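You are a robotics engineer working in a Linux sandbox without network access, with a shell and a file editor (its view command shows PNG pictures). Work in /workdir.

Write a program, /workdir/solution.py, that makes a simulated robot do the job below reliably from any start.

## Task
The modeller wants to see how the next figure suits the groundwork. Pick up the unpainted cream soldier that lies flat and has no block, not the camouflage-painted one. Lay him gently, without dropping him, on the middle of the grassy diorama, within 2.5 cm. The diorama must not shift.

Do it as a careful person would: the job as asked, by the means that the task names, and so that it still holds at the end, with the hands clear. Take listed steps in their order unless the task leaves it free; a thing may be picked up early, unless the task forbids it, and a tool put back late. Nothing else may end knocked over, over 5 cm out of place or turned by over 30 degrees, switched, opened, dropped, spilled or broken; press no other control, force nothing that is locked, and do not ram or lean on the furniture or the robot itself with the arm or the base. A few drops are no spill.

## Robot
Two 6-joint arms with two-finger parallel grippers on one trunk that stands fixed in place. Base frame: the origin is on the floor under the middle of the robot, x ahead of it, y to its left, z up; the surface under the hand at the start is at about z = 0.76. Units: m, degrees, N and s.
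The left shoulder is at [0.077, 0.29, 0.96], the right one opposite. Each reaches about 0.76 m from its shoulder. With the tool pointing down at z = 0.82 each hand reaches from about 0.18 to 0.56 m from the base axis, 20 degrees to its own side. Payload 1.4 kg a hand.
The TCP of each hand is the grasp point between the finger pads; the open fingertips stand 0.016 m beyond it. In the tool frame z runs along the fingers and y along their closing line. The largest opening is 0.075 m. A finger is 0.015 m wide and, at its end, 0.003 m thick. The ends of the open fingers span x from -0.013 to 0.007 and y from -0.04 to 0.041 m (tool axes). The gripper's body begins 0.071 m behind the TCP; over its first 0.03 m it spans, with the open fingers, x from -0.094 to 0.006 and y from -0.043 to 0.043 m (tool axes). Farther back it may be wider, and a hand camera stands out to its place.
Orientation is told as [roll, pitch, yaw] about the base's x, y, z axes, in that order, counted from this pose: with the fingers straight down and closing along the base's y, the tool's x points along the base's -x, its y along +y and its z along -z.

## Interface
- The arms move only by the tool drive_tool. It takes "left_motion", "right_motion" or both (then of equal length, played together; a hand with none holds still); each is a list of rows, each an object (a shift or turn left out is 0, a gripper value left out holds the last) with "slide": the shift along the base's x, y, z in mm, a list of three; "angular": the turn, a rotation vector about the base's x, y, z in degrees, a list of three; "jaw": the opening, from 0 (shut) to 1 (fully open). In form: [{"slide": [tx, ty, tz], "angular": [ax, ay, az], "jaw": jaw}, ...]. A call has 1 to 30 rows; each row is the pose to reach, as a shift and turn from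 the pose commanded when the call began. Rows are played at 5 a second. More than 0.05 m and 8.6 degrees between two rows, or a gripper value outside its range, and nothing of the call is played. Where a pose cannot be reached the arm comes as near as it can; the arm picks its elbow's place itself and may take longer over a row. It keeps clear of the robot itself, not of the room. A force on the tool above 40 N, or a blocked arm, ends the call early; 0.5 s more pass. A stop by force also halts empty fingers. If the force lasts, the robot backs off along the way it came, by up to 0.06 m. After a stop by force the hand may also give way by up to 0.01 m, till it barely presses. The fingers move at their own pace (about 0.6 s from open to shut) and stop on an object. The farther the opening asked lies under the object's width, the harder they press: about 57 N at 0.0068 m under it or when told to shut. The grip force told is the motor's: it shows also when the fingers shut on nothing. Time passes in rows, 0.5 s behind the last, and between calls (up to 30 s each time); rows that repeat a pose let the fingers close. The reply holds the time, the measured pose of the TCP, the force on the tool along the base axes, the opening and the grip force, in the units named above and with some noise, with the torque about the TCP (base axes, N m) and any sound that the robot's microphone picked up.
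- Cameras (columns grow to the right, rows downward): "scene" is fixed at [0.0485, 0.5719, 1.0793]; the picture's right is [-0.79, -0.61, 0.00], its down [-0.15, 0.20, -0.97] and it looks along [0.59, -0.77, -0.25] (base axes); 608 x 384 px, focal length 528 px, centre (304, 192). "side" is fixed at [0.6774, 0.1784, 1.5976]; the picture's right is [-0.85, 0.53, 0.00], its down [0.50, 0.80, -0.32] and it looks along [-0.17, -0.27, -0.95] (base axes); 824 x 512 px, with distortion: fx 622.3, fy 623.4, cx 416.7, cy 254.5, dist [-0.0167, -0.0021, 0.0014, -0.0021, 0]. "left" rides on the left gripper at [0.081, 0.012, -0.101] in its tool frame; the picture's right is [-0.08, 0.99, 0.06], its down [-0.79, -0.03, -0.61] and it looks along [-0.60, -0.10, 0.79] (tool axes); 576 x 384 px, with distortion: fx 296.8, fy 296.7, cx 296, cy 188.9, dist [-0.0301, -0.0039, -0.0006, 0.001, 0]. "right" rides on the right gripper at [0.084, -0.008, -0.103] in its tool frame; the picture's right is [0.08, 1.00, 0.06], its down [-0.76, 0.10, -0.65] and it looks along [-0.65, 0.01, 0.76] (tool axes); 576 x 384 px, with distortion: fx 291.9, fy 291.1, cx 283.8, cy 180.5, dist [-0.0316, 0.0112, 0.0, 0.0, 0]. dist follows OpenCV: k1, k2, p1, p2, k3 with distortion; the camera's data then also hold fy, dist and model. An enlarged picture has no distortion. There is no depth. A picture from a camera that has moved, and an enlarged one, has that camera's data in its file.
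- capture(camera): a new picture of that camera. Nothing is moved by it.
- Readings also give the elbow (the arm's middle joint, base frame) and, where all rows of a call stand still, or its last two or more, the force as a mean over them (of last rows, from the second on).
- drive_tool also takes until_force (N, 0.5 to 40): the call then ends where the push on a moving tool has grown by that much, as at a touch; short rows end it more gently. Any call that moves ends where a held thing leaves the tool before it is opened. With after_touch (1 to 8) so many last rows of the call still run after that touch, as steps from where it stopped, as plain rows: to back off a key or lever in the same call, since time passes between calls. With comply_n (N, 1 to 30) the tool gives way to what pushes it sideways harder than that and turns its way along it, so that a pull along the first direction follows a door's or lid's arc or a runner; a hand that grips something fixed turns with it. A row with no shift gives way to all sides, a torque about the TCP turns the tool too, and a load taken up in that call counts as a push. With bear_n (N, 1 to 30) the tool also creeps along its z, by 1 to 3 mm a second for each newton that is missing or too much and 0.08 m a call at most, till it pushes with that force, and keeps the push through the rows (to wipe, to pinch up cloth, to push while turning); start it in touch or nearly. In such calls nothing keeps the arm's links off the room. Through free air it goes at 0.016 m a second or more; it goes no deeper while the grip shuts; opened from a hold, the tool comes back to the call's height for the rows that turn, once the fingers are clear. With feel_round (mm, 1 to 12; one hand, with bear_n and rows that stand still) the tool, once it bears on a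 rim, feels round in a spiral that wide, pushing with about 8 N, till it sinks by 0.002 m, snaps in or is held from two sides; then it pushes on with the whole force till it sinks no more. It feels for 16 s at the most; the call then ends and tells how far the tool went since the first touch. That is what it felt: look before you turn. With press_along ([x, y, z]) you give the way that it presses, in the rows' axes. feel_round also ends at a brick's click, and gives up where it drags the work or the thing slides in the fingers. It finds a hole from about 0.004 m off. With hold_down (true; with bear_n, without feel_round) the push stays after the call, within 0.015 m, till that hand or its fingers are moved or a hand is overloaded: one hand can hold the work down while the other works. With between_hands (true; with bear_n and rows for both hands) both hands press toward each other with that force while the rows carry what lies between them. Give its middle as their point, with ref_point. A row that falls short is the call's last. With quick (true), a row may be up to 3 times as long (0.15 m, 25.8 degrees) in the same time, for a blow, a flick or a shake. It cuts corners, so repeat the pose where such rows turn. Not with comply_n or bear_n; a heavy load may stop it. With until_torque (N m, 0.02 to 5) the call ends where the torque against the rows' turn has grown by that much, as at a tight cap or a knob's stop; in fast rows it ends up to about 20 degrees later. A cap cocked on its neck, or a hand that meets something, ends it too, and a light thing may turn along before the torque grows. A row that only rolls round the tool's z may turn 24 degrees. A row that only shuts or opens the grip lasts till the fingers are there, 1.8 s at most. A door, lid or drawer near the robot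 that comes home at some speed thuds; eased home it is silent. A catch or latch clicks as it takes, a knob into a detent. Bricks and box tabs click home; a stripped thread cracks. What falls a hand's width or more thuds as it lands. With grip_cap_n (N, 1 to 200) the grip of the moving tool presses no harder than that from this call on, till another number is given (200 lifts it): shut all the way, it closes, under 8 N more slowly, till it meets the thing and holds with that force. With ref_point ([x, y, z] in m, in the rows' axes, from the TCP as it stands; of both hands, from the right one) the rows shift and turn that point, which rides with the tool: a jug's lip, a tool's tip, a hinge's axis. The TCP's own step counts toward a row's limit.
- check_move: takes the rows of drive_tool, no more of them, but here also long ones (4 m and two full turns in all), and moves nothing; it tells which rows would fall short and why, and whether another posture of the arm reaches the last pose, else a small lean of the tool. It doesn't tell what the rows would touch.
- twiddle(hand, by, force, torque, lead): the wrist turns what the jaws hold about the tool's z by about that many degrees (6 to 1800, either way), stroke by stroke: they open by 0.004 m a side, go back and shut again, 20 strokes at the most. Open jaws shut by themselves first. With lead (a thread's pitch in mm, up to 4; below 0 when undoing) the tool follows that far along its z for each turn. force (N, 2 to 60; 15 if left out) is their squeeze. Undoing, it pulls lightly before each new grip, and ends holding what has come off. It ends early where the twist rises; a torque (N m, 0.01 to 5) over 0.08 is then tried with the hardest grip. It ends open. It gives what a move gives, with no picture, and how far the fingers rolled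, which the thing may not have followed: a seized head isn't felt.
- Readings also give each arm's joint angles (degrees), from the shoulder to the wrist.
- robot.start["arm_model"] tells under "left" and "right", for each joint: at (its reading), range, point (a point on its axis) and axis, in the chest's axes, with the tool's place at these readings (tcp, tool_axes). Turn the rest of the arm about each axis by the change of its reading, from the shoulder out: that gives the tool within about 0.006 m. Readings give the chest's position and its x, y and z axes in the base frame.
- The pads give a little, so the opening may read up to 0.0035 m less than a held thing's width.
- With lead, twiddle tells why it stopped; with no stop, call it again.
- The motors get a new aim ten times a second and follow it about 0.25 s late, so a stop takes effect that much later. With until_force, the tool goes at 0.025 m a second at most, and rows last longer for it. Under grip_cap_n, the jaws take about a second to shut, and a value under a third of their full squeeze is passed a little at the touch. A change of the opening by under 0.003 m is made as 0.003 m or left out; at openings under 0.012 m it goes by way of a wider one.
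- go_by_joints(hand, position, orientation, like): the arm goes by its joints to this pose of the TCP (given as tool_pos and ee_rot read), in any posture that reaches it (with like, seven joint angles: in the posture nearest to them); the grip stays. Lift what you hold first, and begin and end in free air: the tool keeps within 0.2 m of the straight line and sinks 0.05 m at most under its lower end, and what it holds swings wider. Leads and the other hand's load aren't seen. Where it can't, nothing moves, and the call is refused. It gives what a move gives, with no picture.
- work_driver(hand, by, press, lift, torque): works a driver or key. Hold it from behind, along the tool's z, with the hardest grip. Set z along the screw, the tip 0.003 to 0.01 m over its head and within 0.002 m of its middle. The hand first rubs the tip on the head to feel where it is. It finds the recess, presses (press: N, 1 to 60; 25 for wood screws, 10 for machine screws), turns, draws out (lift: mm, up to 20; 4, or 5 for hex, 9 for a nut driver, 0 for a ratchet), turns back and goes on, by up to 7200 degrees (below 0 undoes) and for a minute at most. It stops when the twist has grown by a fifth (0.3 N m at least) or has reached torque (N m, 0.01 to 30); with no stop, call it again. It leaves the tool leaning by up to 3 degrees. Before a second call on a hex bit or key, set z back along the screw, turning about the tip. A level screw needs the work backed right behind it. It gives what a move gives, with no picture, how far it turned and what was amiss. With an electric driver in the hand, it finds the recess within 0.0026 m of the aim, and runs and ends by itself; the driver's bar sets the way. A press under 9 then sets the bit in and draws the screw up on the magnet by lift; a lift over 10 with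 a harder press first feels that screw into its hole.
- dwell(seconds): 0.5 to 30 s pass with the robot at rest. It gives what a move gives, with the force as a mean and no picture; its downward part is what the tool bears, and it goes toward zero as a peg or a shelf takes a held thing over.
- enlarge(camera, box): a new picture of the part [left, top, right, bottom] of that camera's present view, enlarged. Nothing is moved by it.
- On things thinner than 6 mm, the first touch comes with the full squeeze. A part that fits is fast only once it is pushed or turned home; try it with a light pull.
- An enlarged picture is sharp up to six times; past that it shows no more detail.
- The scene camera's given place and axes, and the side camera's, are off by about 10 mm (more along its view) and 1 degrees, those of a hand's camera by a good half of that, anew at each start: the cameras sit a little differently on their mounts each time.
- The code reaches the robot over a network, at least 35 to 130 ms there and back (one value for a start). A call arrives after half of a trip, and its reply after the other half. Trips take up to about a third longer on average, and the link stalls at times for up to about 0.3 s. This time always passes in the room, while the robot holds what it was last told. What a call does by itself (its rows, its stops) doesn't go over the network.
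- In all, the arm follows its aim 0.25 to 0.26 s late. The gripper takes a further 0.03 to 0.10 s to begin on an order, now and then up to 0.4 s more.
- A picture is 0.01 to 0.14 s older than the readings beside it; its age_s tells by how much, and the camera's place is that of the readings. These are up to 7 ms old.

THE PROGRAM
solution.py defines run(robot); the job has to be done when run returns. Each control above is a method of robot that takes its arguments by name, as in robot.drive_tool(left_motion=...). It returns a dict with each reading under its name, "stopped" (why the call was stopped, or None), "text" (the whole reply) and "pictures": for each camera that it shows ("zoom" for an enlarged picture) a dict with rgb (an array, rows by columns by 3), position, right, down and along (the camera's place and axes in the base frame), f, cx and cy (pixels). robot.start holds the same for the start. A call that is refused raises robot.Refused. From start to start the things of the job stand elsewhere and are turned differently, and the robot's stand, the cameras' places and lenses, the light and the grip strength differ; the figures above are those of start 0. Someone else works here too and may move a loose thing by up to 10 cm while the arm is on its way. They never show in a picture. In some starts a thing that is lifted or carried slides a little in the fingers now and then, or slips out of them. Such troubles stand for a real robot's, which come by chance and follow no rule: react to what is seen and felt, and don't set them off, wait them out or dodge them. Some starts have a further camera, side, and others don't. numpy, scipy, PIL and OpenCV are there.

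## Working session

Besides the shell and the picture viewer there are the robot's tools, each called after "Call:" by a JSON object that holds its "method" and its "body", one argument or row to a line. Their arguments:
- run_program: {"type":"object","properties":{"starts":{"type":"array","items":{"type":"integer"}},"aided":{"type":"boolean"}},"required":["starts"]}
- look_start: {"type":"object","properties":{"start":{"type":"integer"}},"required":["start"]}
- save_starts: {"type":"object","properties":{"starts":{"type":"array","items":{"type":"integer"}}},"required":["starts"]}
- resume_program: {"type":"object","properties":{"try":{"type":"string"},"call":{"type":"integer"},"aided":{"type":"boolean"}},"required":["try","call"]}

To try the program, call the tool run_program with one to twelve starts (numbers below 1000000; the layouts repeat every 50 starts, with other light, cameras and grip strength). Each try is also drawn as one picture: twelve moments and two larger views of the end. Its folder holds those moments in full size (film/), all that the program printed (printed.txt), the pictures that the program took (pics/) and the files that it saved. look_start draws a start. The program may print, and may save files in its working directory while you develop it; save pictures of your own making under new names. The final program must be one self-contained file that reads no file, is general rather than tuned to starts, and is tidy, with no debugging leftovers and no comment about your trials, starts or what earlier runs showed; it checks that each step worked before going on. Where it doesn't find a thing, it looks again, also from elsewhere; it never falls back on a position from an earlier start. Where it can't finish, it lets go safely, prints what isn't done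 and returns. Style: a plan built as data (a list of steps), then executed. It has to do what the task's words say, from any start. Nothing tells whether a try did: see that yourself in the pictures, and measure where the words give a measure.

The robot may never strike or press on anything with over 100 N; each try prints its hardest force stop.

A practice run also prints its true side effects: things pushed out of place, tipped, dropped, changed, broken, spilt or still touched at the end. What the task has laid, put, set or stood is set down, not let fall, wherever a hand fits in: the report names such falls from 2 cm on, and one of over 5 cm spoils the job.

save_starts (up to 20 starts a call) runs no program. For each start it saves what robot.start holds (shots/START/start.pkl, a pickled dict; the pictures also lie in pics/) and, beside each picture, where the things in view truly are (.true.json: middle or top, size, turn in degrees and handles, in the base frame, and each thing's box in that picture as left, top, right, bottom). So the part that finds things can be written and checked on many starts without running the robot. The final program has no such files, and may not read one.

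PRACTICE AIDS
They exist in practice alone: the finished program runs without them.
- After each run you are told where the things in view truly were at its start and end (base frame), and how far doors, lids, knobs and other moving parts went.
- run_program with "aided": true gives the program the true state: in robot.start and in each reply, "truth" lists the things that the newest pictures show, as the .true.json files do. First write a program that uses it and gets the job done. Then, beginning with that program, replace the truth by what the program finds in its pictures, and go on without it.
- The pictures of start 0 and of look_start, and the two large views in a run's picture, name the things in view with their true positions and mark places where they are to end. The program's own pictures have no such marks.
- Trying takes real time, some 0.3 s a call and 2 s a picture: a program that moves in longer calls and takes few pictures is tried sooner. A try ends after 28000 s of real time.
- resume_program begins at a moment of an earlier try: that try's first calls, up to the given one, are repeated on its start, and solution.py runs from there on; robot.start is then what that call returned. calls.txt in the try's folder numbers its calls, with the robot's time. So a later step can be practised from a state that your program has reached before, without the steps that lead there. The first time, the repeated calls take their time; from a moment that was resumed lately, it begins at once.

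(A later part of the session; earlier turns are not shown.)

View /workdir/runs/026_start10814/film.png

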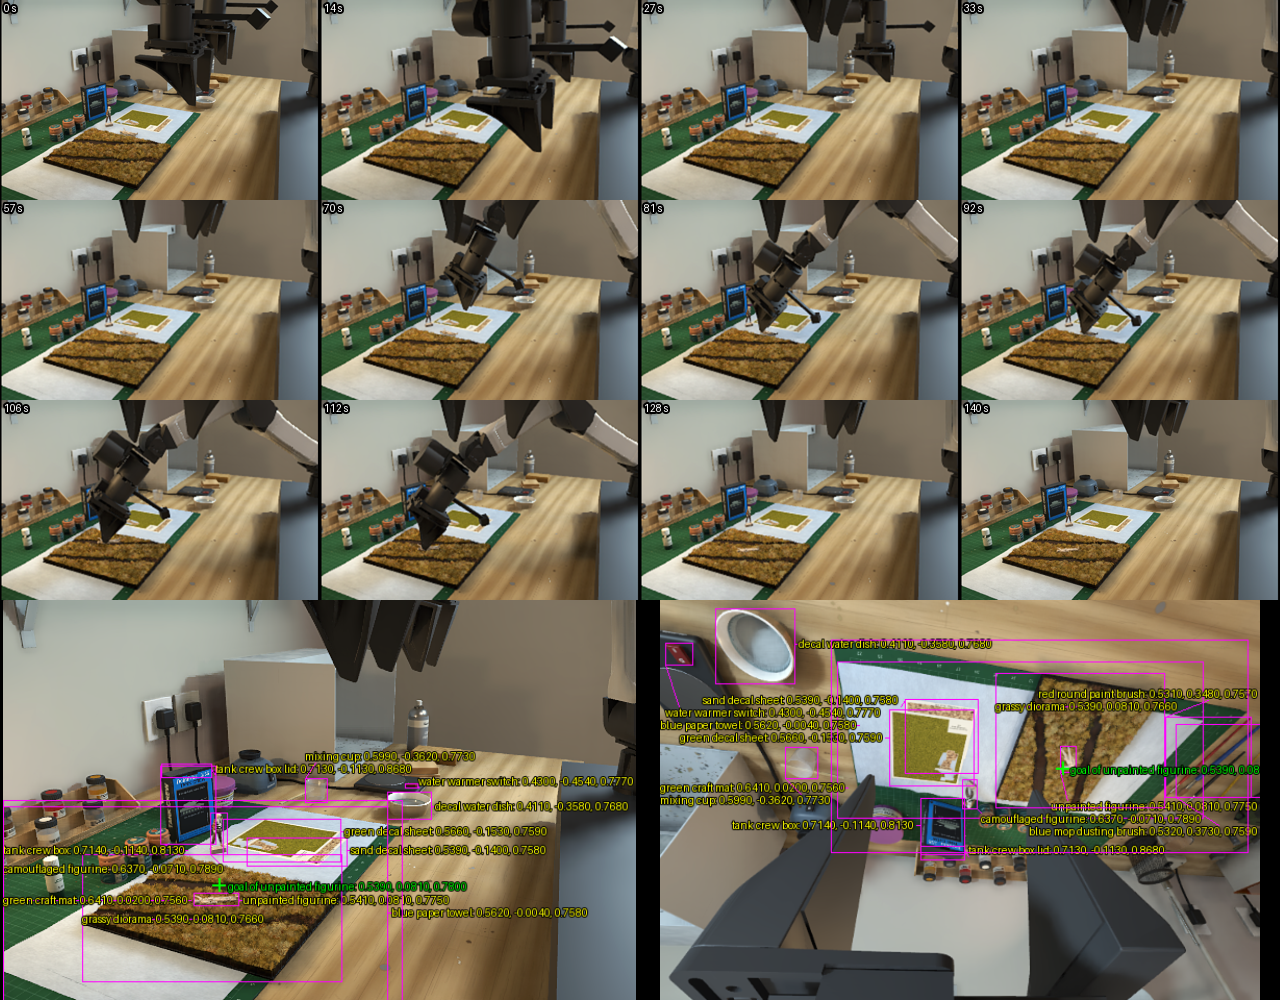

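```bash
cd /workdir && cp -r src src_026 && cp solution.py /tmp/final_026.py && cut -c1-200 runs/026_start10814/calls.txt | sed -n 36,72p
```

```text
36 86.8 s drive_tool
37 87.6 s drive_tool
38 88.5 s drive_tool
39 89.4 s drive_tool
40 91.6 s drive_tool
41 92.5 s drive_tool
42 93.3 s drive_tool
43 95.6 s drive_tool
44 97.5 s drive_tool
45 102.4 s drive_tool
46 102.5 s enlarge
47 105.8 s drive_tool
48 105.9 s enlarge
49 107.5 s drive_tool
50 108.4 s drive_tool
51 109.3 s drive_tool
52 110.1 s drive_tool
53 111.0 s drive_tool
54 111.8 s drive_tool
55 112.7 s drive_tool
56 113.6 s drive_tool
57 114.4 s drive_tool
58 115.3 s drive_tool
59 116.2 s drive_tool
60 117.0 s drive_tool
61 117.9 s drive_tool
62 120.0 s drive_tool
63 122.7 s drive_tool
64 127.5 s drive_tool
65 129.8 s drive_tool
66 134.3 s drive_tool
67 136.1 s drive_tool
68 136.3 s enlarge
69 136.5 s enlarge
70 138.1 s enlarge
71 139.5 s enlarge
```

Call:
{"method": "run_program", "body": {
  "starts": [12000,12113,12233,12342,12424,12522,12628,12734,12836,12938,13039,13140]
}}

```text
start 12000: the program ran to its end; ended at 137 s after 71 calls; force stops 0; side effects: none; picture: runs/027_start12000/film.png
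truly, at the start (base frame, m): unpainted figurine middle [0.657, -0.081, 0.768], turned -93.0 degrees; grassy diorama middle [0.616, 0.11, 0.771], turned 86.0 degrees; decal water dish middle [0.497, -0.368, 0.773], turned -75.0 degrees; sand decal sheet middle [0.638, -0.173, 0.763], its own corners [[0.576, -0.112, 0.763], [0.566, -0.219, 0.763], [0.702, -0.232, 0.763], [0.711, -0.141, 0.763]], 100% lying open; green decal sheet middle [0.664, -0.188, 0.764], its own corners [[0.596, -0.117, 0.765], [0.584, -0.242, 0.765], [0.732, -0.257, 0.764], [0.745, -0.132, 0.764]], 100% lying open; blue paper towel middle [0.669, -0.039, 0.763], its own corners [[0.572, 0.248, 0.763], [0.518, -0.301, 0.763], [0.748, -0.324, 0.763], [0.831, 0.222, 0.763]], 100% lying open; water warmer switch middle [0.511, -0.48, 0.782], turned to -7.0 degrees (shut -7.0, open 7.0)
truly, at the end (base frame, m): unpainted figurine middle [0.601, 0.099, 0.781], turned -58.0 degrees; grassy diorama middle [0.616, 0.11, 0.771], turned 86.0 degrees; decal water dish middle [0.497, -0.368, 0.773], turned -75.0 degrees; sand decal sheet middle [0.638, -0.173, 0.763], its own corners [[0.576, -0.112, 0.763], [0.566, -0.219, 0.763], [0.702, -0.232, 0.763], [0.711, -0.141, 0.763]], 100% lying open; green decal sheet middle [0.664, -0.188, 0.764], its own corners [[0.596, -0.117, 0.765], [0.584, -0.242, 0.765], [0.732, -0.257, 0.764], [0.745, -0.132, 0.764]], 100% lying open; blue paper towel middle [0.669, -0.039, 0.763], its own corners [[0.572, 0.248, 0.763], [0.518, -0.301, 0.763], [0.748, -0.324, 0.763], [0.831, 0.222, 0.763]], 100% lying open
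truly, parts that move: water warmer switch turns from -7 (shut) to 7 (open) degrees: -7 at the start, -7 to -7 on the way, -7 at the end; tank crew box lid turns from 0 (shut) to 170 (open) degrees: -0 at the start, -0 to -0 on the way, -0 at the end
The soldier lies 1.7 cm from the middle of the diorama.

start 12113: the program ran to its end; ended at 225 s after 128 calls; force stops 0; side effects: none; picture: runs/027_start12113/film.png
truly, at the start (base frame, m): unpainted figurine middle [0.593, -0.094, 0.771], turned -92.0 degrees; grassy diorama middle [0.615, 0.128, 0.774], turned -84.0 degrees; sand decal sheet middle [0.575, -0.187, 0.767], its own corners [[0.513, -0.127, 0.767], [0.504, -0.234, 0.767], [0.641, -0.244, 0.767], [0.648, -0.153, 0.767]], 100% lying open; green decal sheet middle [0.602, -0.201, 0.767], its own corners [[0.532, -0.132, 0.768], [0.523, -0.257, 0.768], [0.672, -0.269, 0.768], [0.681, -0.143, 0.768]], 100% lying open; blue paper towel middle [0.604, -0.052, 0.766], its own corners [[0.501, 0.233, 0.766], [0.458, -0.317, 0.766], [0.689, -0.335, 0.766], [0.761, 0.213, 0.766]], 100% lying open; decal water dish middle [0.456, -0.384, 0.776], turned -102.0 degrees; red round paint brush middle [0.586, 0.301, 0.766], turned -4.0 degrees; blue mop dusting brush middle [0.588, 0.326, 0.767], turned -4.0 degrees; camouflaged figurine middle [0.676, -0.122, 0.798], turned -134.0 degrees; black flat pigment brush middle [0.59, 0.351, 0.766], turned -5.0 degrees; green craft mat middle [0.684, -0.031, 0.764], turned -94.0 degrees; yellow liner brush middle [0.602, 0.408, 0.765], turned -14.0 degrees; tank crew box lid middle [0.75, -0.166, 0.879], turned to -0.0 degrees (shut 0.0, open 170.0); mixing cup middle [0.583, -0.434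, 0.781], turned -107.0 degrees; water warmer switch middle [0.455, -0.497, 0.785], turned to -7.0 degrees (shut -7.0, open 7.0); tank crew box middle [0.752, -0.167, 0.822], turned -109.0 degrees
truly, at the end (base frame, m): unpainted figurine middle [0.619, 0.123, 0.786], turned -113.0 degrees; grassy diorama middle [0.615, 0.128, 0.774], turned -84.0 degrees; sand decal sheet middle [0.575, -0.187, 0.767], its own corners [[0.513, -0.127, 0.767], [0.504, -0.234, 0.767], [0.641, -0.244, 0.767], [0.648, -0.153, 0.767]], 100% lying open; green decal sheet middle [0.602, -0.201, 0.767], its own corners [[0.532, -0.132, 0.768], [0.523, -0.257, 0.768], [0.672, -0.269, 0.768], [0.681, -0.143, 0.768]], 100% lying open; blue paper towel middle [0.604, -0.052, 0.766], its own corners [[0.501, 0.233, 0.766], [0.458, -0.317, 0.766], [0.689, -0.335, 0.766], [0.761, 0.213, 0.766]], 100% lying open; decal water dish middle [0.456, -0.384, 0.776], turned -102.0 degrees; camouflaged figurine middle [0.676, -0.122, 0.798], turned -134.0 degrees; tank crew box lid middle [0.75, -0.166, 0.879], turned to -0.0 degrees (shut 0.0, open 170.0); red round paint brush middle [0.586, 0.301, 0.766], turned -4.0 degrees; blue mop dusting brush middle [0.588, 0.326, 0.767], turned -4.0 degrees; black flat pigment brush middle [0.59, 0.351, 0.766], turned -5.0 degrees
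truly, parts that move: tank crew box lid turns from 0 (shut) to 170 (open) degrees: -0 at the start, -0 to -0 on the way, -0 at the end; water warmer switch turns from -7 (shut) to 7 (open) degrees: -7 at the start, -7 to -7 on the way, -7 at the end
Could not yet see him lie on the middle: he is 9.6 cm from the middle and has yet to be laid on it.
The soldier lies 0.6 cm from the middle of the diorama.

start 12233: the program ran to its end; ended at 135 s after 65 calls; force stops 0; side effects: none; picture: runs/027_start12233/film.png
truly, at the start (base frame, m): unpainted figurine middle [0.612, -0.137, 0.771], turned -83.0 degrees; grassy diorama middle [0.579, 0.112, 0.774], turned -87.0 degrees; sand decal sheet middle [0.609, -0.232, 0.767], its own corners [[0.538, -0.182, 0.767], [0.546, -0.289, 0.767], [0.683, -0.278, 0.767], [0.676, -0.187, 0.767]], 100% lying open; blue paper towel middle [0.616, -0.094, 0.766], its own corners [[0.471, 0.172, 0.766], [0.514, -0.378, 0.766], [0.744, -0.361, 0.766], [0.731, 0.192, 0.766]], 100% lying open; green decal sheet middle [0.637, -0.241, 0.767], its own corners [[0.558, -0.184, 0.768], [0.568, -0.309, 0.768], [0.717, -0.298, 0.767], [0.707, -0.172, 0.767]], 100% lying open; red round paint brush middle [0.545, 0.252, 0.765], turned 5.0 degrees; blue mop dusting brush middle [0.543, 0.277, 0.767], turned 4.0 degrees; black flat pigment brush middle [0.541, 0.302, 0.766], turned 3.0 degrees; camouflaged figurine middle [0.699, -0.152, 0.798], turned -125.0 degrees; yellow liner brush middle [0.511, 0.35, 0.765], turned -12.0 degrees; green craft mat middle [0.692, -0.061, 0.764], turned -86.0 degrees; decal water dish middle [0.569, -0.456, 0.776], turned -95.0 degrees; tank crew box lid middle [0.779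, -0.185, 0.883], turned to -0.0 degrees (shut 0.0, open 170.0); rust jar lid middle [0.765, -0.097, 0.802], turned -84.0 degrees; tank crew box middle [0.78, -0.185, 0.824], turned -100.0 degrees; rust pigment jar middle [0.766, -0.097, 0.782], turned -84.0 degrees
truly, at the end (base frame, m): unpainted figurine middle [0.58, 0.115, 0.786], turned -53.0 degrees; grassy diorama middle [0.579, 0.112, 0.774], turned -87.0 degrees; blue paper towel middle [0.616, -0.094, 0.766], its own corners [[0.471, 0.172, 0.766], [0.514, -0.378, 0.766], [0.744, -0.361, 0.766], [0.731, 0.192, 0.766]], 100% lying open; sand decal sheet middle [0.609, -0.232, 0.767], its own corners [[0.538, -0.182, 0.767], [0.546, -0.289, 0.767], [0.683, -0.278, 0.767], [0.676, -0.187, 0.767]], 100% lying open; red round paint brush middle [0.545, 0.252, 0.765], turned 5.0 degrees; black flat pigment brush middle [0.541, 0.302, 0.766], turned 3.0 degrees; yellow liner brush middle [0.511, 0.35, 0.765], turned -12.0 degrees; blue mop dusting brush middle [0.543, 0.277, 0.767], turned 4.0 degrees; green decal sheet middle [0.637, -0.241, 0.767], its own corners [[0.558, -0.184, 0.768], [0.568, -0.309, 0.768], [0.717, -0.298, 0.767], [0.707, -0.172, 0.767]], 100% lying open; camouflaged figurine middle [0.699, -0.152, 0.798], turned -125.0 degrees
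truly, parts that move: tank crew box lid turns from 0 (shut) to 170 (open) degrees: -0 at the start, -0 to -0 on the way, -0 at the end
The soldier lies 0.3 cm from the middle of the diorama.

start 12342: the program ran to its end; ended at 143 s after 73 calls; force stops 0; side effects: none; picture: runs/027_start12342/film.png
truly, at the start (base frame, m): unpainted figurine middle [0.605, -0.13, 0.759], turned -82.0 degrees; grassy diorama middle [0.572, 0.119, 0.762], turned -89.0 degrees; water warmer switch middle [0.533, -0.55, 0.773], turned to -7.0 degrees (shut -7.0, open 7.0); decal water dish middle [0.56, -0.45, 0.765], turned -52.0 degrees; water warmer middle [0.584, -0.57, 0.761], turned -85.0 degrees; square beech plinth middle [0.559, -0.724, 0.762], turned -36.0 degrees; black flat pigment brush middle [0.506, 0.313, 0.755], turned 0.0 degrees; red round paint brush middle [0.535, 0.258, 0.754], turned 5.0 degrees; blue mop dusting brush middle [0.533, 0.283, 0.756], turned 5.0 degrees; yellow liner brush middle [0.497, 0.379, 0.753], turned -7.0 degrees; mixing cup middle [0.69, -0.438, 0.769], turned -73.0 degrees; sanding block middle [0.575, -0.827, 0.766], turned 5.0 degrees; blue paper towel middle [0.609, -0.087, 0.755], its own corners [[0.462, 0.178, 0.755], [0.508, -0.372, 0.755], [0.739, -0.353, 0.755], [0.722, 0.2, 0.755]], 100% lying open; sand decal sheet middle [0.602, -0.225, 0.755], its own corners [[0.531, -0.176, 0.755], [0.54, -0.282, 0.755], [0.677, -0.271, 0.755], [0.669, -0.179, 0.755]], 100% lying open
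truly, at the end (base frame, m): unpainted figurine middle [0.572, 0.123, 0.774], turned -58.0 degrees; grassy diorama middle [0.572, 0.119, 0.762], turned -89.0 degrees; black flat pigment brush middle [0.506, 0.313, 0.755], turned 0.0 degrees; blue paper towel middle [0.609, -0.087, 0.755], its own corners [[0.462, 0.178, 0.755], [0.508, -0.372, 0.755], [0.739, -0.353, 0.755], [0.722, 0.2, 0.755]], 100% lying open; sand decal sheet middle [0.602, -0.225, 0.755], its own corners [[0.531, -0.176, 0.755], [0.54, -0.282, 0.755], [0.677, -0.271, 0.755], [0.669, -0.179, 0.755]], 100% lying open; red round paint brush middle [0.535, 0.258, 0.754], turned 5.0 degrees; blue mop dusting brush middle [0.533, 0.283, 0.756], turned 5.0 degrees; yellow liner brush middle [0.497, 0.379, 0.753], turned -7.0 degrees; green decal sheet middle [0.631, -0.234, 0.755], its own corners [[0.552, -0.177, 0.756], [0.562, -0.302, 0.756], [0.711, -0.29, 0.756], [0.7, -0.165, 0.756]], 100% lying open; camouflaged figurine middle [0.692, -0.144, 0.786], turned -125.0 degrees
truly, parts that move: water warmer switch turns from -7 (shut) to 7 (open) degrees: -7 at the start, -7 to -7 on the way, -7 at the end; right turret hatch turns from 0 (shut) to 110 (open) degrees: -0 at the start, -0 to -0 on the way, -0 at the end; left turret hatch turns from 0 (shut) to 110 (open) degrees: -0 at the start, -0 to -0 on the way, -0 at the end; tank turret turns from 0 (shut) to 90 (open) degrees: -0 at the start, -0 to -0 on the way, -0 at the end; tank crew box lid turns from 0 (shut) to 170 (open) degrees: -0 at the start, -0 to -0 on the way, -0 at the end
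The soldier lies 0.2 cm from the middle of the diorama.

start 12424: the program ran to its end; ended at 133 s after 73 calls; force stops 0; side effects: none; picture: runs/027_start12424/film.png
truly, at the start (base frame, m): unpainted figurine middle [0.573, -0.117, 0.762], turned -88.0 degrees; grassy diorama middle [0.554, 0.051, 0.765], turned 83.0 degrees; sand decal sheet middle [0.561, -0.21, 0.758], its own corners [[0.495, -0.154, 0.758], [0.493, -0.261, 0.758], [0.63, -0.264, 0.758], [0.632, -0.172, 0.758]], 100% lying open; green decal sheet middle [0.588, -0.223, 0.758], its own corners [[0.515, -0.157, 0.759], [0.512, -0.283, 0.759], [0.662, -0.286, 0.759], [0.664, -0.161, 0.759]], 100% lying open; blue paper towel middle [0.582, -0.074, 0.758], its own corners [[0.463, 0.205, 0.758], [0.451, -0.347, 0.758], [0.683, -0.352, 0.758], [0.723, 0.199, 0.758]], 100% lying open; camouflaged figurine middle [0.658, -0.14, 0.789], turned -131.0 degrees; decal water dish middle [0.499, -0.428, 0.768], turned -73.0 degrees; green craft mat middle [0.66, -0.049, 0.756], turned -91.0 degrees; tank crew box lid middle [0.734, -0.18, 0.866], turned to -0.0 degrees (shut 0.0, open 170.0); tank crew box middle [0.736, -0.18, 0.812], turned -106.0 degrees; rust jar lid middle [0.729, -0.092, 0.794], turned -89.0 degrees; rust pigment jar middle [0.73, -0.092, 0.774], turned -89.0 degrees; dry mud jar lid middle [0.734, -0.052, 0.794], turned -94.0 degrees; water warmer switch middle [0.458, -0.526, 0.776], turned to -7.0 degrees (shut -7.0, open 7.0); red round paint brush middle [0.544, 0.277, 0.757], turned -1.0 degrees; mixing cup middle [0.627, -0.438, 0.772], turned -101.0 degrees
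truly, at the end (base frame, m): unpainted figurine middle [0.555, 0.049, 0.777], turned -55.0 degrees; grassy diorama middle [0.554, 0.051, 0.765], turned 83.0 degrees; sand decal sheet middle [0.561, -0.21, 0.758], its own corners [[0.495, -0.154, 0.758], [0.493, -0.261, 0.758], [0.63, -0.264, 0.758], [0.632, -0.172, 0.758]], 100% lying open; blue paper towel middle [0.582, -0.074, 0.758], its own corners [[0.463, 0.205, 0.758], [0.451, -0.347, 0.758], [0.683, -0.352, 0.758], [0.724, 0.199, 0.758]], 100% lying open; green decal sheet middle [0.588, -0.223, 0.758], its own corners [[0.515, -0.157, 0.759], [0.512, -0.283, 0.759], [0.662, -0.286, 0.759], [0.664, -0.161, 0.759]], 100% lying open; red round paint brush middle [0.544, 0.277, 0.757], turned -1.0 degrees; camouflaged figurine middle [0.658, -0.14, 0.789], turned -131.0 degrees; black flat pigment brush middle [0.545, 0.327, 0.758], turned -2.0 degrees; blue mop dusting brush middle [0.545, 0.302, 0.759], turned -1.0 degrees; tank crew box lid middle [0.734, -0.18, 0.866], turned to -0.0 degrees (shut 0.0, open 170.0); green craft mat middle [0.66, -0.049, 0.756], turned -91.0 degrees; decal water dish middle [0.499, -0.428, 0.768], turned -73.0 degrees; yellow liner brush middle [0.543, 0.398, 0.756], turned -6.0 degrees
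truly, parts that move: tank crew box lid turns from 0 (shut) to 170 (open) degrees: -0 at the start, -0 to -0 on the way, -0 at the end; water warmer switch turns from -7 (shut) to 7 (open) degrees: -7 at the start, -7 to -7 on the way, -7 at the end; right turret hatch turns from 0 (shut) to 110 (open) degrees: -0 at the start, -0 to -0 on the way, -0 at the end; tank turret turns from 0 (shut) to 90 (open) degrees: -0 at the start, -0 to -0 on the way, -0 at the end
The soldier lies 0.2 cm from the middle of the diorama.

start 12522: the program ran to its end; ended at 142 s after 73 calls; force stops 0; side effects: none; picture: runs/027_start12522/film.png
truly, at the start (base frame, m): unpainted figurine middle [0.52, -0.165, 0.774], turned -89.0 degrees; grassy diorama middle [0.508, 0.034, 0.777], turned -115.0 degrees; water warmer switch middle [0.398, -0.573, 0.787], turned to -7.0 degrees (shut -7.0, open 7.0); decal water dish middle [0.368, -0.48, 0.779], turned -134.0 degrees; water warmer middle [0.446, -0.599, 0.775], turned -92.0 degrees; square beech plinth middle [0.419, -0.732, 0.776], turned -132.0 degrees; red round paint brush middle [0.497, 0.229, 0.768], turned -2.0 degrees; mixing cup middle [0.552, -0.449, 0.784], turned -61.0 degrees; blue mop dusting brush middle [0.498, 0.254, 0.77], turned -2.0 degrees; black flat pigment brush middle [0.495, 0.289, 0.769], turned -5.0 degrees; yellow liner brush middle [0.451, 0.342, 0.768], turned -17.0 degrees; wooden stirrer middle [0.596, -0.48, 0.766], turned -80.0 degrees; sanding block middle [0.407, -0.853, 0.78], turned -2.0 degrees; blue paper towel middle [0.529, -0.122, 0.769], its own corners [[0.415, 0.158, 0.769], [0.394, -0.393, 0.769], [0.626, -0.402, 0.769], [0.675, 0.149, 0.769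]], 100% lying open; sand decal sheet middle [0.506, -0.258, 0.769], its own corners [[0.441, -0.201, 0.769], [0.437, -0.308, 0.769], [0.574, -0.313, 0.769], [0.578, -0.222, 0.769]], 100% lying open; right turret hatch middle [0.56, 0.402, 0.834], turned to -0.0 degrees (shut 0.0, open 110.0)
truly, at the end (base frame, m): unpainted figurine middle [0.507, 0.029, 0.788], turned -51.0 degrees; grassy diorama middle [0.508, 0.034, 0.777], turned -115.0 degrees; blue paper towel middle [0.529, -0.122, 0.769], its own corners [[0.415, 0.158, 0.769], [0.394, -0.393, 0.769], [0.626, -0.402, 0.769], [0.675, 0.149, 0.769]], 100% lying open; sand decal sheet middle [0.506, -0.258, 0.769], its own corners [[0.441, -0.201, 0.769], [0.437, -0.308, 0.769], [0.574, -0.313, 0.769], [0.578, -0.222, 0.769]], 100% lying open; camouflaged figurine middle [0.604, -0.189, 0.8], turned -132.0 degrees; green decal sheet middle [0.533, -0.271, 0.77], its own corners [[0.461, -0.205, 0.771], [0.456, -0.331, 0.77], [0.606, -0.336, 0.77], [0.61, -0.211, 0.77]], 100% lying open; red round paint brush middle [0.497, 0.229, 0.768], turned -2.0 degrees; yellow liner brush middle [0.451, 0.342, 0.768], turned -17.0 degrees; black flat pigment brush middle [0.495, 0.289, 0.769], turned -5.0 degrees; blue mop dusting brush middle [0.498, 0.254, 0.77], turned -2.0 degrees; green craft mat middle [0.608, -0.098, 0.767], turned -92.0 degrees; tank crew box lid middle [0.68, -0.231, 0.87], turned to -0.0 degrees (shut 0.0, open 170.0); right turret hatch middle [0.56, 0.402, 0.834], turned to -0.0 degrees (shut 0.0, open 110.0); rust jar lid middle [0.676, -0.142, 0.805], turned -90.0 degrees; dry mud jar lid middle [0.682, -0.103, 0.805], turned -95.0 degrees; dark earth jar lid middle [0.686, -0.056, 0.805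], turned -85.0 degrees
truly, parts that move: water warmer switch turns from -7 (shut) to 7 (open) degrees: -7 at the start, -7 to -7 on the way, -7 at the end; right turret hatch turns from 0 (shut) to 110 (open) degrees: -0 at the start, -0 to -0 on the way, -0 at the end; tank turret turns from 0 (shut) to 90 (open) degrees: -0 at the start, -0 to -0 on the way, -0 at the end; left turret hatch turns from 0 (shut) to 110 (open) degrees: -0 at the start, -0 to -0 on the way, -0 at the end; tank crew box lid turns from 0 (shut) to 170 (open) degrees: -0 at the start, -0 to -0 on the way, -0 at the end
The soldier lies 0.4 cm from the middle of the diorama.

start 12628: the program ran to its end; ended at 130 s after 67 calls; force stops 0; side effects: none; picture: runs/027_start12628/film.png
truly, at the start (base frame, m): unpainted figurine middle [0.548, -0.137, 0.764], turned -85.0 degrees; grassy diorama middle [0.509, 0.049, 0.767], turned 149.0 degrees; sand decal sheet middle [0.542, -0.232, 0.76], its own corners [[0.473, -0.18, 0.76], [0.477, -0.287, 0.76], [0.614, -0.28, 0.76], [0.61, -0.189, 0.76]], 100% lying open; blue paper towel middle [0.554, -0.094, 0.759], its own corners [[0.417, 0.176, 0.759], [0.442, -0.375, 0.759], [0.673, -0.365, 0.759], [0.677, 0.188, 0.759]], 100% lying open; green decal sheet middle [0.57, -0.242, 0.76], its own corners [[0.493, -0.182, 0.761], [0.498, -0.308, 0.761], [0.648, -0.301, 0.761], [0.642, -0.175, 0.761]], 100% lying open; decal water dish middle [0.429, -0.459, 0.769], turned -37.0 degrees; blue mop dusting brush middle [0.492, 0.279, 0.76], turned 3.0 degrees; red round paint brush middle [0.516, 0.257, 0.759], turned 2.0 degrees; black flat pigment brush middle [0.491, 0.304, 0.759], turned 2.0 degrees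; camouflaged figurine middle [0.634, -0.155, 0.791], turned -127.0 degrees; yellow liner brush middle [0.465, 0.357, 0.758], turned -10.0 degrees; green craft mat middle [0.63, -0.064, 0.757], turned -87.0 degrees; tank crew box lid middle [0.713, -0.19, 0.869], turned to -0.0 degrees (shut 0.0, open 170.0)
truly, at the end (base frame, m): unpainted figurine middle [0.508, 0.045, 0.778], turned -53.0 degrees; grassy diorama middle [0.509, 0.049, 0.767], turned 149.0 degrees; blue paper towel middle [0.554, -0.094, 0.759], its own corners [[0.417, 0.176, 0.759], [0.442, -0.375, 0.759], [0.673, -0.365, 0.759], [0.677, 0.188, 0.759]], 100% lying open; sand decal sheet middle [0.542, -0.232, 0.76], its own corners [[0.473, -0.18, 0.76], [0.477, -0.287, 0.76], [0.614, -0.28, 0.76], [0.61, -0.189, 0.76]], 100% lying open; black flat pigment brush middle [0.491, 0.304, 0.759], turned 2.0 degrees; blue mop dusting brush middle [0.492, 0.279, 0.76], turned 3.0 degrees; green decal sheet middle [0.57, -0.242, 0.76], its own corners [[0.493, -0.182, 0.761], [0.498, -0.308, 0.761], [0.648, -0.301, 0.761], [0.642, -0.175, 0.761]], 100% lying open; yellow liner brush middle [0.465, 0.357, 0.758], turned -10.0 degrees; red round paint brush middle [0.516, 0.257, 0.759], turned 2.0 degrees; camouflaged figurine middle [0.634, -0.155, 0.791], turned -127.0 degrees; green craft mat middle [0.63, -0.064, 0.757], turned -87.0 degrees; tank crew box lid middle [0.713, -0.19, 0.869], turned to -0.0 degrees (shut 0.0, open 170.0); right turret hatch middle [0.518, 0.461, 0.825], turned to -0.0 degrees (shut 0.0, open 110.0); tank turret middle [0.523, 0.477, 0.813], turned to -0.0 degrees (shut 0.0, open 90.0); rust jar lid middle [0.702, -0.102, 0.796], turned -85.0 degrees; left turret hatch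 middle [0.519, 0.493, 0.825], turned to -0.0 degrees (shut 0.0, open 110.0)
truly, parts that move: tank crew box lid turns from 0 (shut) to 170 (open) degrees: -0 at the start, -0 to -0 on the way, -0 at the end; water warmer switch turns from -7 (shut) to 7 (open) degrees: -7 at the start, -7 to -7 on the way, -7 at the end; right turret hatch turns from 0 (shut) to 110 (open) degrees: -0 at the start, -0 to -0 on the way, -0 at the end; tank turret turns from 0 (shut) to 90 (open) degrees: -0 at the start, -0 to -0 on the way, -0 at the end; left turret hatch turns from 0 (shut) to 110 (open) degrees: -0 at the start, -0 to -0 on the way, -0 at the end
The soldier lies 0.4 cm from the middle of the diorama.

start 12734: the program ran to its end; ended at 149 s after 76 calls; force stops 0; side effects: none; picture: runs/027_start12734/film.png
truly, at the start (base frame, m): unpainted figurine middle [0.577, -0.06, 0.777], turned -83.0 degrees; grassy diorama middle [0.548, 0.129, 0.78], turned 74.0 degrees; water warmer switch middle [0.503, -0.479, 0.79], turned to -7.0 degrees (shut -7.0, open 7.0); water warmer middle [0.554, -0.5, 0.778], turned -85.0 degrees; decal water dish middle [0.553, -0.376, 0.782], turned -71.0 degrees; square beech plinth middle [0.588, -0.643, 0.78], turned -118.0 degrees; sanding block middle [0.544, -0.757, 0.784], turned 5.0 degrees; red round paint brush middle [0.509, 0.329, 0.771], turned 5.0 degrees; blue paper towel middle [0.581, -0.016, 0.772], its own corners [[0.435, 0.249, 0.772], [0.479, -0.301, 0.772], [0.709, -0.283, 0.772], [0.695, 0.269, 0.772]], 100% lying open; mixing cup middle [0.647, -0.35, 0.787], turned -132.0 degrees; blue mop dusting brush middle [0.507, 0.354, 0.773], turned 5.0 degrees; yellow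 liner brush middle [0.436, 0.414, 0.771], turned 27.0 degrees; black flat pigment brush middle [0.516, 0.38, 0.772], turned 11.0 degrees; wooden stirrer middle [0.689, -0.364, 0.769], turned -73.0 degrees; green craft mat middle [0.656, 0.016, 0.77], turned -85.0 degrees; sand decal sheet middle [0.574, -0.154, 0.772], its own corners [[0.503, -0.105, 0.772], [0.511, -0.212, 0.772], [0.648, -0.201, 0.772], [0.64, -0.109, 0.772]], 100% lying open
truly, at the end (base frame, m): unpainted figurine middle [0.553, 0.129, 0.791], turned -49.0 degrees; grassy diorama middle [0.548, 0.129, 0.78], turned 74.0 degrees; sand decal sheet middle [0.574, -0.154, 0.772], its own corners [[0.503, -0.105, 0.772], [0.511, -0.212, 0.772], [0.648, -0.201, 0.772], [0.64, -0.109, 0.772]], 100% lying open; green decal sheet middle [0.602, -0.164, 0.773], its own corners [[0.523, -0.106, 0.774], [0.533, -0.232, 0.774], [0.682, -0.22, 0.773], [0.672, -0.095, 0.773]], 100% lying open; blue paper towel middle [0.581, -0.016, 0.772], its own corners [[0.435, 0.249, 0.772], [0.479, -0.301, 0.772], [0.709, -0.283, 0.772], [0.695, 0.269, 0.772]], 100% lying open; red round paint brush middle [0.509, 0.329, 0.771], turned 5.0 degrees; yellow liner brush middle [0.436, 0.414, 0.771], turned 27.0 degrees; blue mop dusting brush middle [0.507, 0.354, 0.773], turned 5.0 degrees; camouflaged figurine middle [0.664, -0.074, 0.803], turned -125.0 degrees; black flat pigment brush middle [0.516, 0.38, 0.772], turned 11.0 degrees; decal water dish middle [0.553, -0.376, 0.782], turned -71.0 degrees; tank crew box lid middle [0.743, -0.107, 0.883], turned to -0.0 degrees (shut 0.0, open 170.0); green craft mat middle [0.656, 0.016, 0.77], turned -85.0 degrees
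truly, parts that move: water warmer switch turns from -7 (shut) to 7 (open) degrees: -7 at the start, -7 to -7 on the way, -7 at the end; tank crew box lid turns from 0 (shut) to 170 (open) degrees: -0 at the start, -0 to -0 on the way, -0 at the end; right turret hatch turns from 0 (shut) to 110 (open) degrees: -0 at the start, -0 to -0 on the way, -0 at the end
The soldier lies 0.3 cm from the middle of the diorama.

start 12836: the program ran to its end; ended at 150 s after 81 calls; force stops 0; side effects: none; picture: runs/027_start12836/film.png
truly, at the start (base frame, m): unpainted figurine middle [0.541, -0.043, 0.764], turned -81.0 degrees; grassy diorama middle [0.478, 0.118, 0.767], turned -1.0 degrees; decal water dish middle [0.451, -0.367, 0.769], turned -85.0 degrees; water warmer switch middle [0.482, -0.464, 0.778], turned to -7.0 degrees (shut -7.0, open 7.0); water warmer middle [0.534, -0.483, 0.765], turned -83.0 degrees; blue paper towel middle [0.544, 0.001, 0.759], its own corners [[0.389, 0.261, 0.759], [0.452, -0.287, 0.759], [0.681, -0.261, 0.759], [0.647, 0.291, 0.759]], 100% lying open; red round paint brush middle [0.459, 0.344, 0.758], turned 7.0 degrees; blue mop dusting brush middle [0.457, 0.369, 0.76], turned 7.0 degrees; square beech plinth middle [0.513, -0.619, 0.767], turned -87.0 degrees; black flat pigment brush middle [0.454, 0.394, 0.759], turned 6.0 degrees; yellow liner brush middle [0.451, 0.419, 0.758], turned 7.0 degrees; green craft mat middle [0.618, 0.037, 0.757], turned -83.0 degrees; sand decal sheet middle [0.541, -0.137, 0.759], its own corners [[0.469, -0.09, 0.759], [0.481, -0.196, 0.759], [0.617, -0.18, 0.759], [0.607, -0.089, 0.759]], 100% lying open; camouflaged figurine middle [0.628, -0.054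, 0.79], turned -123.0 degrees; dark earth jar lid middle [0.689, 0.09, 0.795], turned -76.0 degrees; mixing cup middle [0.635, -0.355, 0.774], turned -56.0 degrees
truly, at the end (base frame, m): unpainted figurine middle [0.478, 0.119, 0.779], turned -47.0 degrees; grassy diorama middle [0.478, 0.118, 0.767], turned -1.0 degrees; sand decal sheet middle [0.541, -0.137, 0.759], its own corners [[0.469, -0.09, 0.759], [0.481, -0.196, 0.759], [0.617, -0.18, 0.759], [0.607, -0.089, 0.759]], 100% lying open; green decal sheet middle [0.57, -0.145, 0.76], its own corners [[0.489, -0.091, 0.761], [0.503, -0.216, 0.761], [0.652, -0.199, 0.76], [0.637, -0.074, 0.76]], 100% lying open; blue paper towel middle [0.544, 0.001, 0.759], its own corners [[0.389, 0.261, 0.759], [0.452, -0.287, 0.759], [0.681, -0.261, 0.759], [0.647, 0.291, 0.759]], 100% lying open; red round paint brush middle [0.459, 0.344, 0.758], turned 7.0 degrees; decal water dish middle [0.451, -0.367, 0.769], turned -85.0 degrees; blue mop dusting brush middle [0.457, 0.369, 0.76], turned 7.0 degrees; camouflaged figurine middle [0.628, -0.054, 0.79], turned -123.0 degrees; black flat pigment brush middle [0.454, 0.394, 0.759], turned 6.0 degrees; tank crew box lid middle [0.709, -0.083, 0.871], turned to -0.0 degrees (shut 0.0, open 170.0); yellow liner brush middle [0.451, 0.419, 0.758], turned 7.0 degrees; green craft mat middle [0.618, 0.037, 0.757], turned -83.0 degrees; right turret hatch middle [0.485, 0.506, 0.824], turned to -0.0 degrees (shut 0.0, open 110.0); tank crew box middle [0.711, -0.084, 0.815], turned -98.0 degrees
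truly, parts that move: water warmer switch turns from -7 (shut) to 7 (open) degrees: -7 at the start, -7 to -7 on the way, -7 at the end; right turret hatch turns from 0 (shut) to 110 (open) degrees: -0 at the start, -0 to -0 on the way, -0 at the end; tank turret turns from 0 (shut) to 90 (open) degrees: -0 at the start, -0 to -0 on the way, -0 at the end; left turret hatch turns from 0 (shut) to 110 (open) degrees: -0 at the start, -0 to -0 on the way, -0 at the end; tank barrel turns from 0 (shut) to 20 (open) degrees: -0 at the start, -0 to -0 on the way, -0 at the end; tank crew box lid turns from 0 (shut) to 170 (open) degrees: -0 at the start, -0 to -0 on the way, -0 at the end
The soldier lies 0.4 cm from the middle of the diorama.

start 12938: the program ran to its end; ended at 143 s after 78 calls; force stops 0; side effects: none; picture: runs/027_start12938/film.png
truly, at the start (base frame, m): unpainted figurine middle [0.541, -0.047, 0.778], turned -83.0 degrees; grassy diorama middle [0.502, 0.149, 0.781], turned 100.0 degrees; red round paint brush middle [0.466, 0.345, 0.772], turned 1.0 degrees; water warmer switch middle [0.462, -0.465, 0.791], turned to -7.0 degrees (shut -7.0, open 7.0); blue mop dusting brush middle [0.477, 0.368, 0.774], turned 4.0 degrees; black flat pigment brush middle [0.475, 0.392, 0.773], turned 3.0 degrees; decal water dish middle [0.473, -0.375, 0.783], turned -100.0 degrees; blue paper towel middle [0.546, -0.004, 0.773], its own corners [[0.404, 0.264, 0.773], [0.44, -0.287, 0.773], [0.671, -0.272, 0.773], [0.664, 0.28, 0.773]], 100% lying open; yellow liner brush middle [0.474, 0.417, 0.772], turned 4.0 degrees; water warmer middle [0.512, -0.487, 0.779], turned -86.0 degrees; green craft mat middle [0.622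, 0.028, 0.771], turned -86.0 degrees; mixing cup middle [0.578, -0.371, 0.788], turned -75.0 degrees; dark earth jar lid middle [0.695, 0.078, 0.809], turned -79.0 degrees; square beech plinth middle [0.54, -0.627, 0.78], turned -126.0 degrees; model tank middle [0.506, 0.514, 0.791], turned -11.0 degrees; softener cap middle [0.722, 0.149, 0.821], turned -83.0 degrees
truly, at the end (base frame, m): unpainted figurine middle [0.499, 0.15, 0.791], turned -115.0 degrees; grassy diorama middle [0.502, 0.149, 0.781], turned 100.0 degrees; sand decal sheet middle [0.537, -0.142, 0.773], its own corners [[0.467, -0.091, 0.773], [0.474, -0.198, 0.773], [0.61, -0.189, 0.773], [0.604, -0.098, 0.773]], 100% lying open; green decal sheet middle [0.565, -0.152, 0.774], its own corners [[0.487, -0.093, 0.775], [0.495, -0.219, 0.774], [0.644, -0.209, 0.774], [0.636, -0.083, 0.774]], 100% lying open; blue paper towel middle [0.546, -0.004, 0.773], its own corners [[0.404, 0.264, 0.773], [0.44, -0.287, 0.773], [0.671, -0.272, 0.773], [0.664, 0.28, 0.773]], 100% lying open; red round paint brush middle [0.466, 0.345, 0.772], turned 1.0 degrees; camouflaged figurine middle [0.628, -0.063, 0.804], turned -126.0 degrees; blue mop dusting brush middle [0.477, 0.368, 0.774], turned 4.0 degrees; decal water dish middle [0.473, -0.375, 0.783], turned -100.0 degrees; black flat pigment brush middle [0.475, 0.392, 0.773], turned 3.0 degrees; tank crew box lid middle [0.707, -0.097, 0.88], turned to -0.0 degrees (shut 0.0, open 170.0); yellow liner brush middle [0.474, 0.417, 0.772], turned 4.0 degrees; green craft mat middle [0.622, 0.028, 0.771], turned -86.0 degrees; mixing cup middle [0.578, -0.371, 0.788], turned -75.0 degrees; tank crew box middle [0.709, -0.097, 0.826], turned -101.0 degrees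; rust jar lid middle [0.694, -0.009, 0.809], turned -84.0 degrees
truly, parts that move: water warmer switch turns from -7 (shut) to 7 (open) degrees: -7 at the start, -7 to -7 on the way, -7 at the end; tank crew box lid turns from 0 (shut) to 170 (open) degrees: -0 at the start, -0 to -0 on the way, -0 at the end; right turret hatch turns from 0 (shut) to 110 (open) degrees: -0 at the start, -0 to -0 on the way, -0 at the end
The soldier lies 0.1 cm from the middle of the diorama.

start 13039: the program ran to its end; ended at 137 s after 74 calls; force stops 0; side effects: none; picture: runs/027_start13039/film.png
truly, at the start (base frame, m): unpainted figurine middle [0.527, -0.119, 0.777], turned -90.0 degrees; grassy diorama middle [0.478, 0.06, 0.78], turned 72.0 degrees; sand decal sheet middle [0.513, -0.212, 0.773], its own corners [[0.448, -0.155, 0.773], [0.444, -0.261, 0.773], [0.581, -0.267, 0.773], [0.585, -0.176, 0.773]], 100% lying open; green decal sheet middle [0.54, -0.225, 0.773], its own corners [[0.468, -0.158, 0.774], [0.463, -0.284, 0.774], [0.612, -0.29, 0.773], [0.617, -0.165, 0.773]], 100% lying open; blue paper towel middle [0.537, -0.076, 0.772], its own corners [[0.424, 0.205, 0.772], [0.401, -0.346, 0.772], [0.632, -0.356, 0.772], [0.684, 0.194, 0.772]], 100% lying open; camouflaged figurine middle [0.612, -0.143, 0.804], turned -132.0 degrees; decal water dish middle [0.394, -0.432, 0.782], turned -90.0 degrees; green craft mat middle [0.616, -0.053, 0.77], turned -92.0 degrees; tank crew box lid middle [0.687, -0.185, 0.878], turned to -0.0 degrees (shut 0.0, open 170.0); red round paint brush middle [0.507, 0.276, 0.772], turned -2.0 degrees; tank crew box middle [0.689, -0.186, 0.825], turned -107.0 degrees; blue mop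 dusting brush middle [0.508, 0.301, 0.773], turned -2.0 degrees; black flat pigment brush middle [0.509, 0.326, 0.772], turned -3.0 degrees; rust jar lid middle [0.684, -0.097, 0.809], turned -90.0 degrees; rust pigment jar middle [0.685, -0.097, 0.788], turned -90.0 degrees; dry mud jar lid middle [0.69, -0.058, 0.809], turned -95.0 degrees
truly, at the end (base frame, m): unpainted figurine middle [0.48, 0.06, 0.791], turned -48.0 degrees; grassy diorama middle [0.479, 0.06, 0.78], turned 72.0 degrees; sand decal sheet middle [0.513, -0.212, 0.773], its own corners [[0.448, -0.154, 0.773], [0.444, -0.261, 0.773], [0.581, -0.267, 0.773], [0.585, -0.176, 0.773]], 100% lying open; blue paper towel middle [0.537, -0.076, 0.772], its own corners [[0.424, 0.205, 0.772], [0.401, -0.346, 0.772], [0.632, -0.356, 0.772], [0.684, 0.194, 0.772]], 100% lying open; green decal sheet middle [0.54, -0.225, 0.773], its own corners [[0.468, -0.158, 0.774], [0.463, -0.284, 0.774], [0.612, -0.29, 0.773], [0.617, -0.165, 0.773]], 100% lying open; camouflaged figurine middle [0.612, -0.143, 0.804], turned -132.0 degrees; red round paint brush middle [0.507, 0.276, 0.772], turned -2.0 degrees; blue mop dusting brush middle [0.508, 0.301, 0.773], turned -2.0 degrees; black flat pigment brush middle [0.509, 0.326, 0.772], turned -3.0 degrees; tank crew box lid middle [0.687, -0.185, 0.878], turned to -0.0 degrees (shut 0.0, open 170.0); green craft mat middle [0.616, -0.053, 0.77], turned -92.0 degrees; yellow liner brush middle [0.483, 0.39, 0.771], turned -9.0 degrees; decal water dish middle [0.394, -0.432, 0.782], turned -90.0 degrees; rust jar lid middle [0.684, -0.097, 0.809], turned -90.0 degrees; tank crew box middle [0.689, -0.186, 0.825], turned -107.0 degrees; dry mud jar lid middle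 [0.69, -0.058, 0.809], turned -95.0 degrees
truly, parts that move: tank crew box lid turns from 0 (shut) to 170 (open) degrees: -0 at the start, -0 to -0 on the way, -0 at the end; right turret hatch turns from 0 (shut) to 110 (open) degrees: -0 at the start, -0 to -0 on the way, -0 at the end; tank turret turns from 0 (shut) to 90 (open) degrees: -0 at the start, -0 to -0 on the way, -0 at the end; left turret hatch turns from 0 (shut) to 110 (open) degrees: -0 at the start, -0 to -0 on the way, -0 at the end
The soldier lies 0.2 cm from the middle of the diorama.

start 13140: the program ran to its end; ended at 146 s after 74 calls; force stops 0; side effects: none; picture: runs/027_start13140/film.png
truly, at the start (base frame, m): unpainted figurine middle [0.555, -0.143, 0.772], turned -91.0 degrees; grassy diorama middle [0.549, 0.122, 0.775], turned -3.0 degrees; water warmer switch middle [0.422, -0.548, 0.786], turned to -7.0 degrees (shut -7.0, open 7.0); water warmer middle [0.469, -0.576, 0.774], turned -94.0 degrees; decal water dish middle [0.459, -0.445, 0.777], turned -70.0 degrees; mixing cup middle [0.541, -0.473, 0.782], turned -57.0 degrees; square beech plinth middle [0.484, -0.75, 0.775], turned -120.0 degrees; red round paint brush middle [0.543, 0.251, 0.767], turned -3.0 degrees; wooden stirrer middle [0.622, -0.46, 0.765], turned -82.0 degrees; blue mop dusting brush middle [0.545, 0.276, 0.768], turned -4.0 degrees; sanding block middle [0.423, -0.828, 0.779], turned -4.0 degrees; black flat pigment brush middle [0.546, 0.301, 0.767], turned -5.0 degrees; yellow liner brush middle [0.506, 0.351, 0.766], turned -20.0 degrees; sand decal sheet middle [0.538, -0.236, 0.768], its own corners [[0.475, -0.177, 0.768], [0.468, -0.284, 0.768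], [0.605, -0.293, 0.768], [0.611, -0.202, 0.768]], 100% lying open; green decal sheet middle [0.565, -0.25, 0.768], its own corners [[0.495, -0.182, 0.769], [0.487, -0.307, 0.769], [0.636, -0.317, 0.769], [0.644, -0.191, 0.769]], 100% lying open; paint mixer switch middle [0.697, -0.475, 0.797], turned to -7.0 degrees (shut -7.0, open 7.0)
truly, at the end (base frame, m): unpainted figurine middle [0.551, 0.115, 0.785], turned -44.0 degrees; grassy diorama middle [0.549, 0.122, 0.775], turned -3.0 degrees; blue paper towel middle [0.565, -0.101, 0.767], its own corners [[0.459, 0.183, 0.767], [0.423, -0.368, 0.767], [0.654, -0.383, 0.767], [0.719, 0.166, 0.767]], 100% lying open; sand decal sheet middle [0.538, -0.236, 0.768], its own corners [[0.475, -0.177, 0.768], [0.468, -0.284, 0.768], [0.605, -0.293, 0.768], [0.611, -0.202, 0.768]], 100% lying open; green decal sheet middle [0.565, -0.25, 0.768], its own corners [[0.495, -0.182, 0.769], [0.487, -0.307, 0.769], [0.636, -0.317, 0.769], [0.644, -0.191, 0.769]], 100% lying open; camouflaged figurine middle [0.639, -0.17, 0.799], turned -133.0 degrees; red round paint brush middle [0.543, 0.251, 0.767], turned -3.0 degrees; yellow liner brush middle [0.506, 0.351, 0.766], turned -20.0 degrees; black flat pigment brush middle [0.546, 0.301, 0.767], turned -5.0 degrees; blue mop dusting brush middle [0.545, 0.276, 0.768], turned -4.0 degrees; right turret hatch middle [0.549, 0.422, 0.833], turned to -0.0 degrees (shut 0.0, open 110.0); tank crew box lid middle [0.713, -0.214, 0.88], turned to -0.0 degrees (shut 0.0, open 170.0); green craft mat middle [0.645, -0.079, 0.765], turned -94.0 degrees; tank turret middle [0.557, 0.436, 0.821], turned to -0.0 degrees (shut 0.0, open 90.0); left turret hatch middle [0.557, 0.453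, 0.833], turned to -0.0 degrees (shut 0.0, open 110.0); decal water dish middle [0.459, -0.445, 0.777], turned -70.0 degrees
truly, parts that move: water warmer switch turns from -7 (shut) to 7 (open) degrees: -7 at the start, -7 to -7 on the way, -7 at the end; paint mixer switch turns from -7 (shut) to 7 (open) degrees: -7 at the start, -7 to -7 on the way, -7 at the end; right turret hatch turns from 0 (shut) to 110 (open) degrees: -0 at the start, -0 to -0 on the way, -0 at the end; tank turret turns from 0 (shut) to 90 (open) degrees: -0 at the start, -0 to -0 on the way, -0 at the end; left turret hatch turns from 0 (shut) to 110 (open) degrees: -0 at the start, -0 to -0 on the way, -0 at the end; tank crew box lid turns from 0 (shut) to 170 (open) degrees: -0 at the start, -0 to -0 on the way, -0 at the end
The soldier lies 0.7 cm from the middle of the diorama.
```

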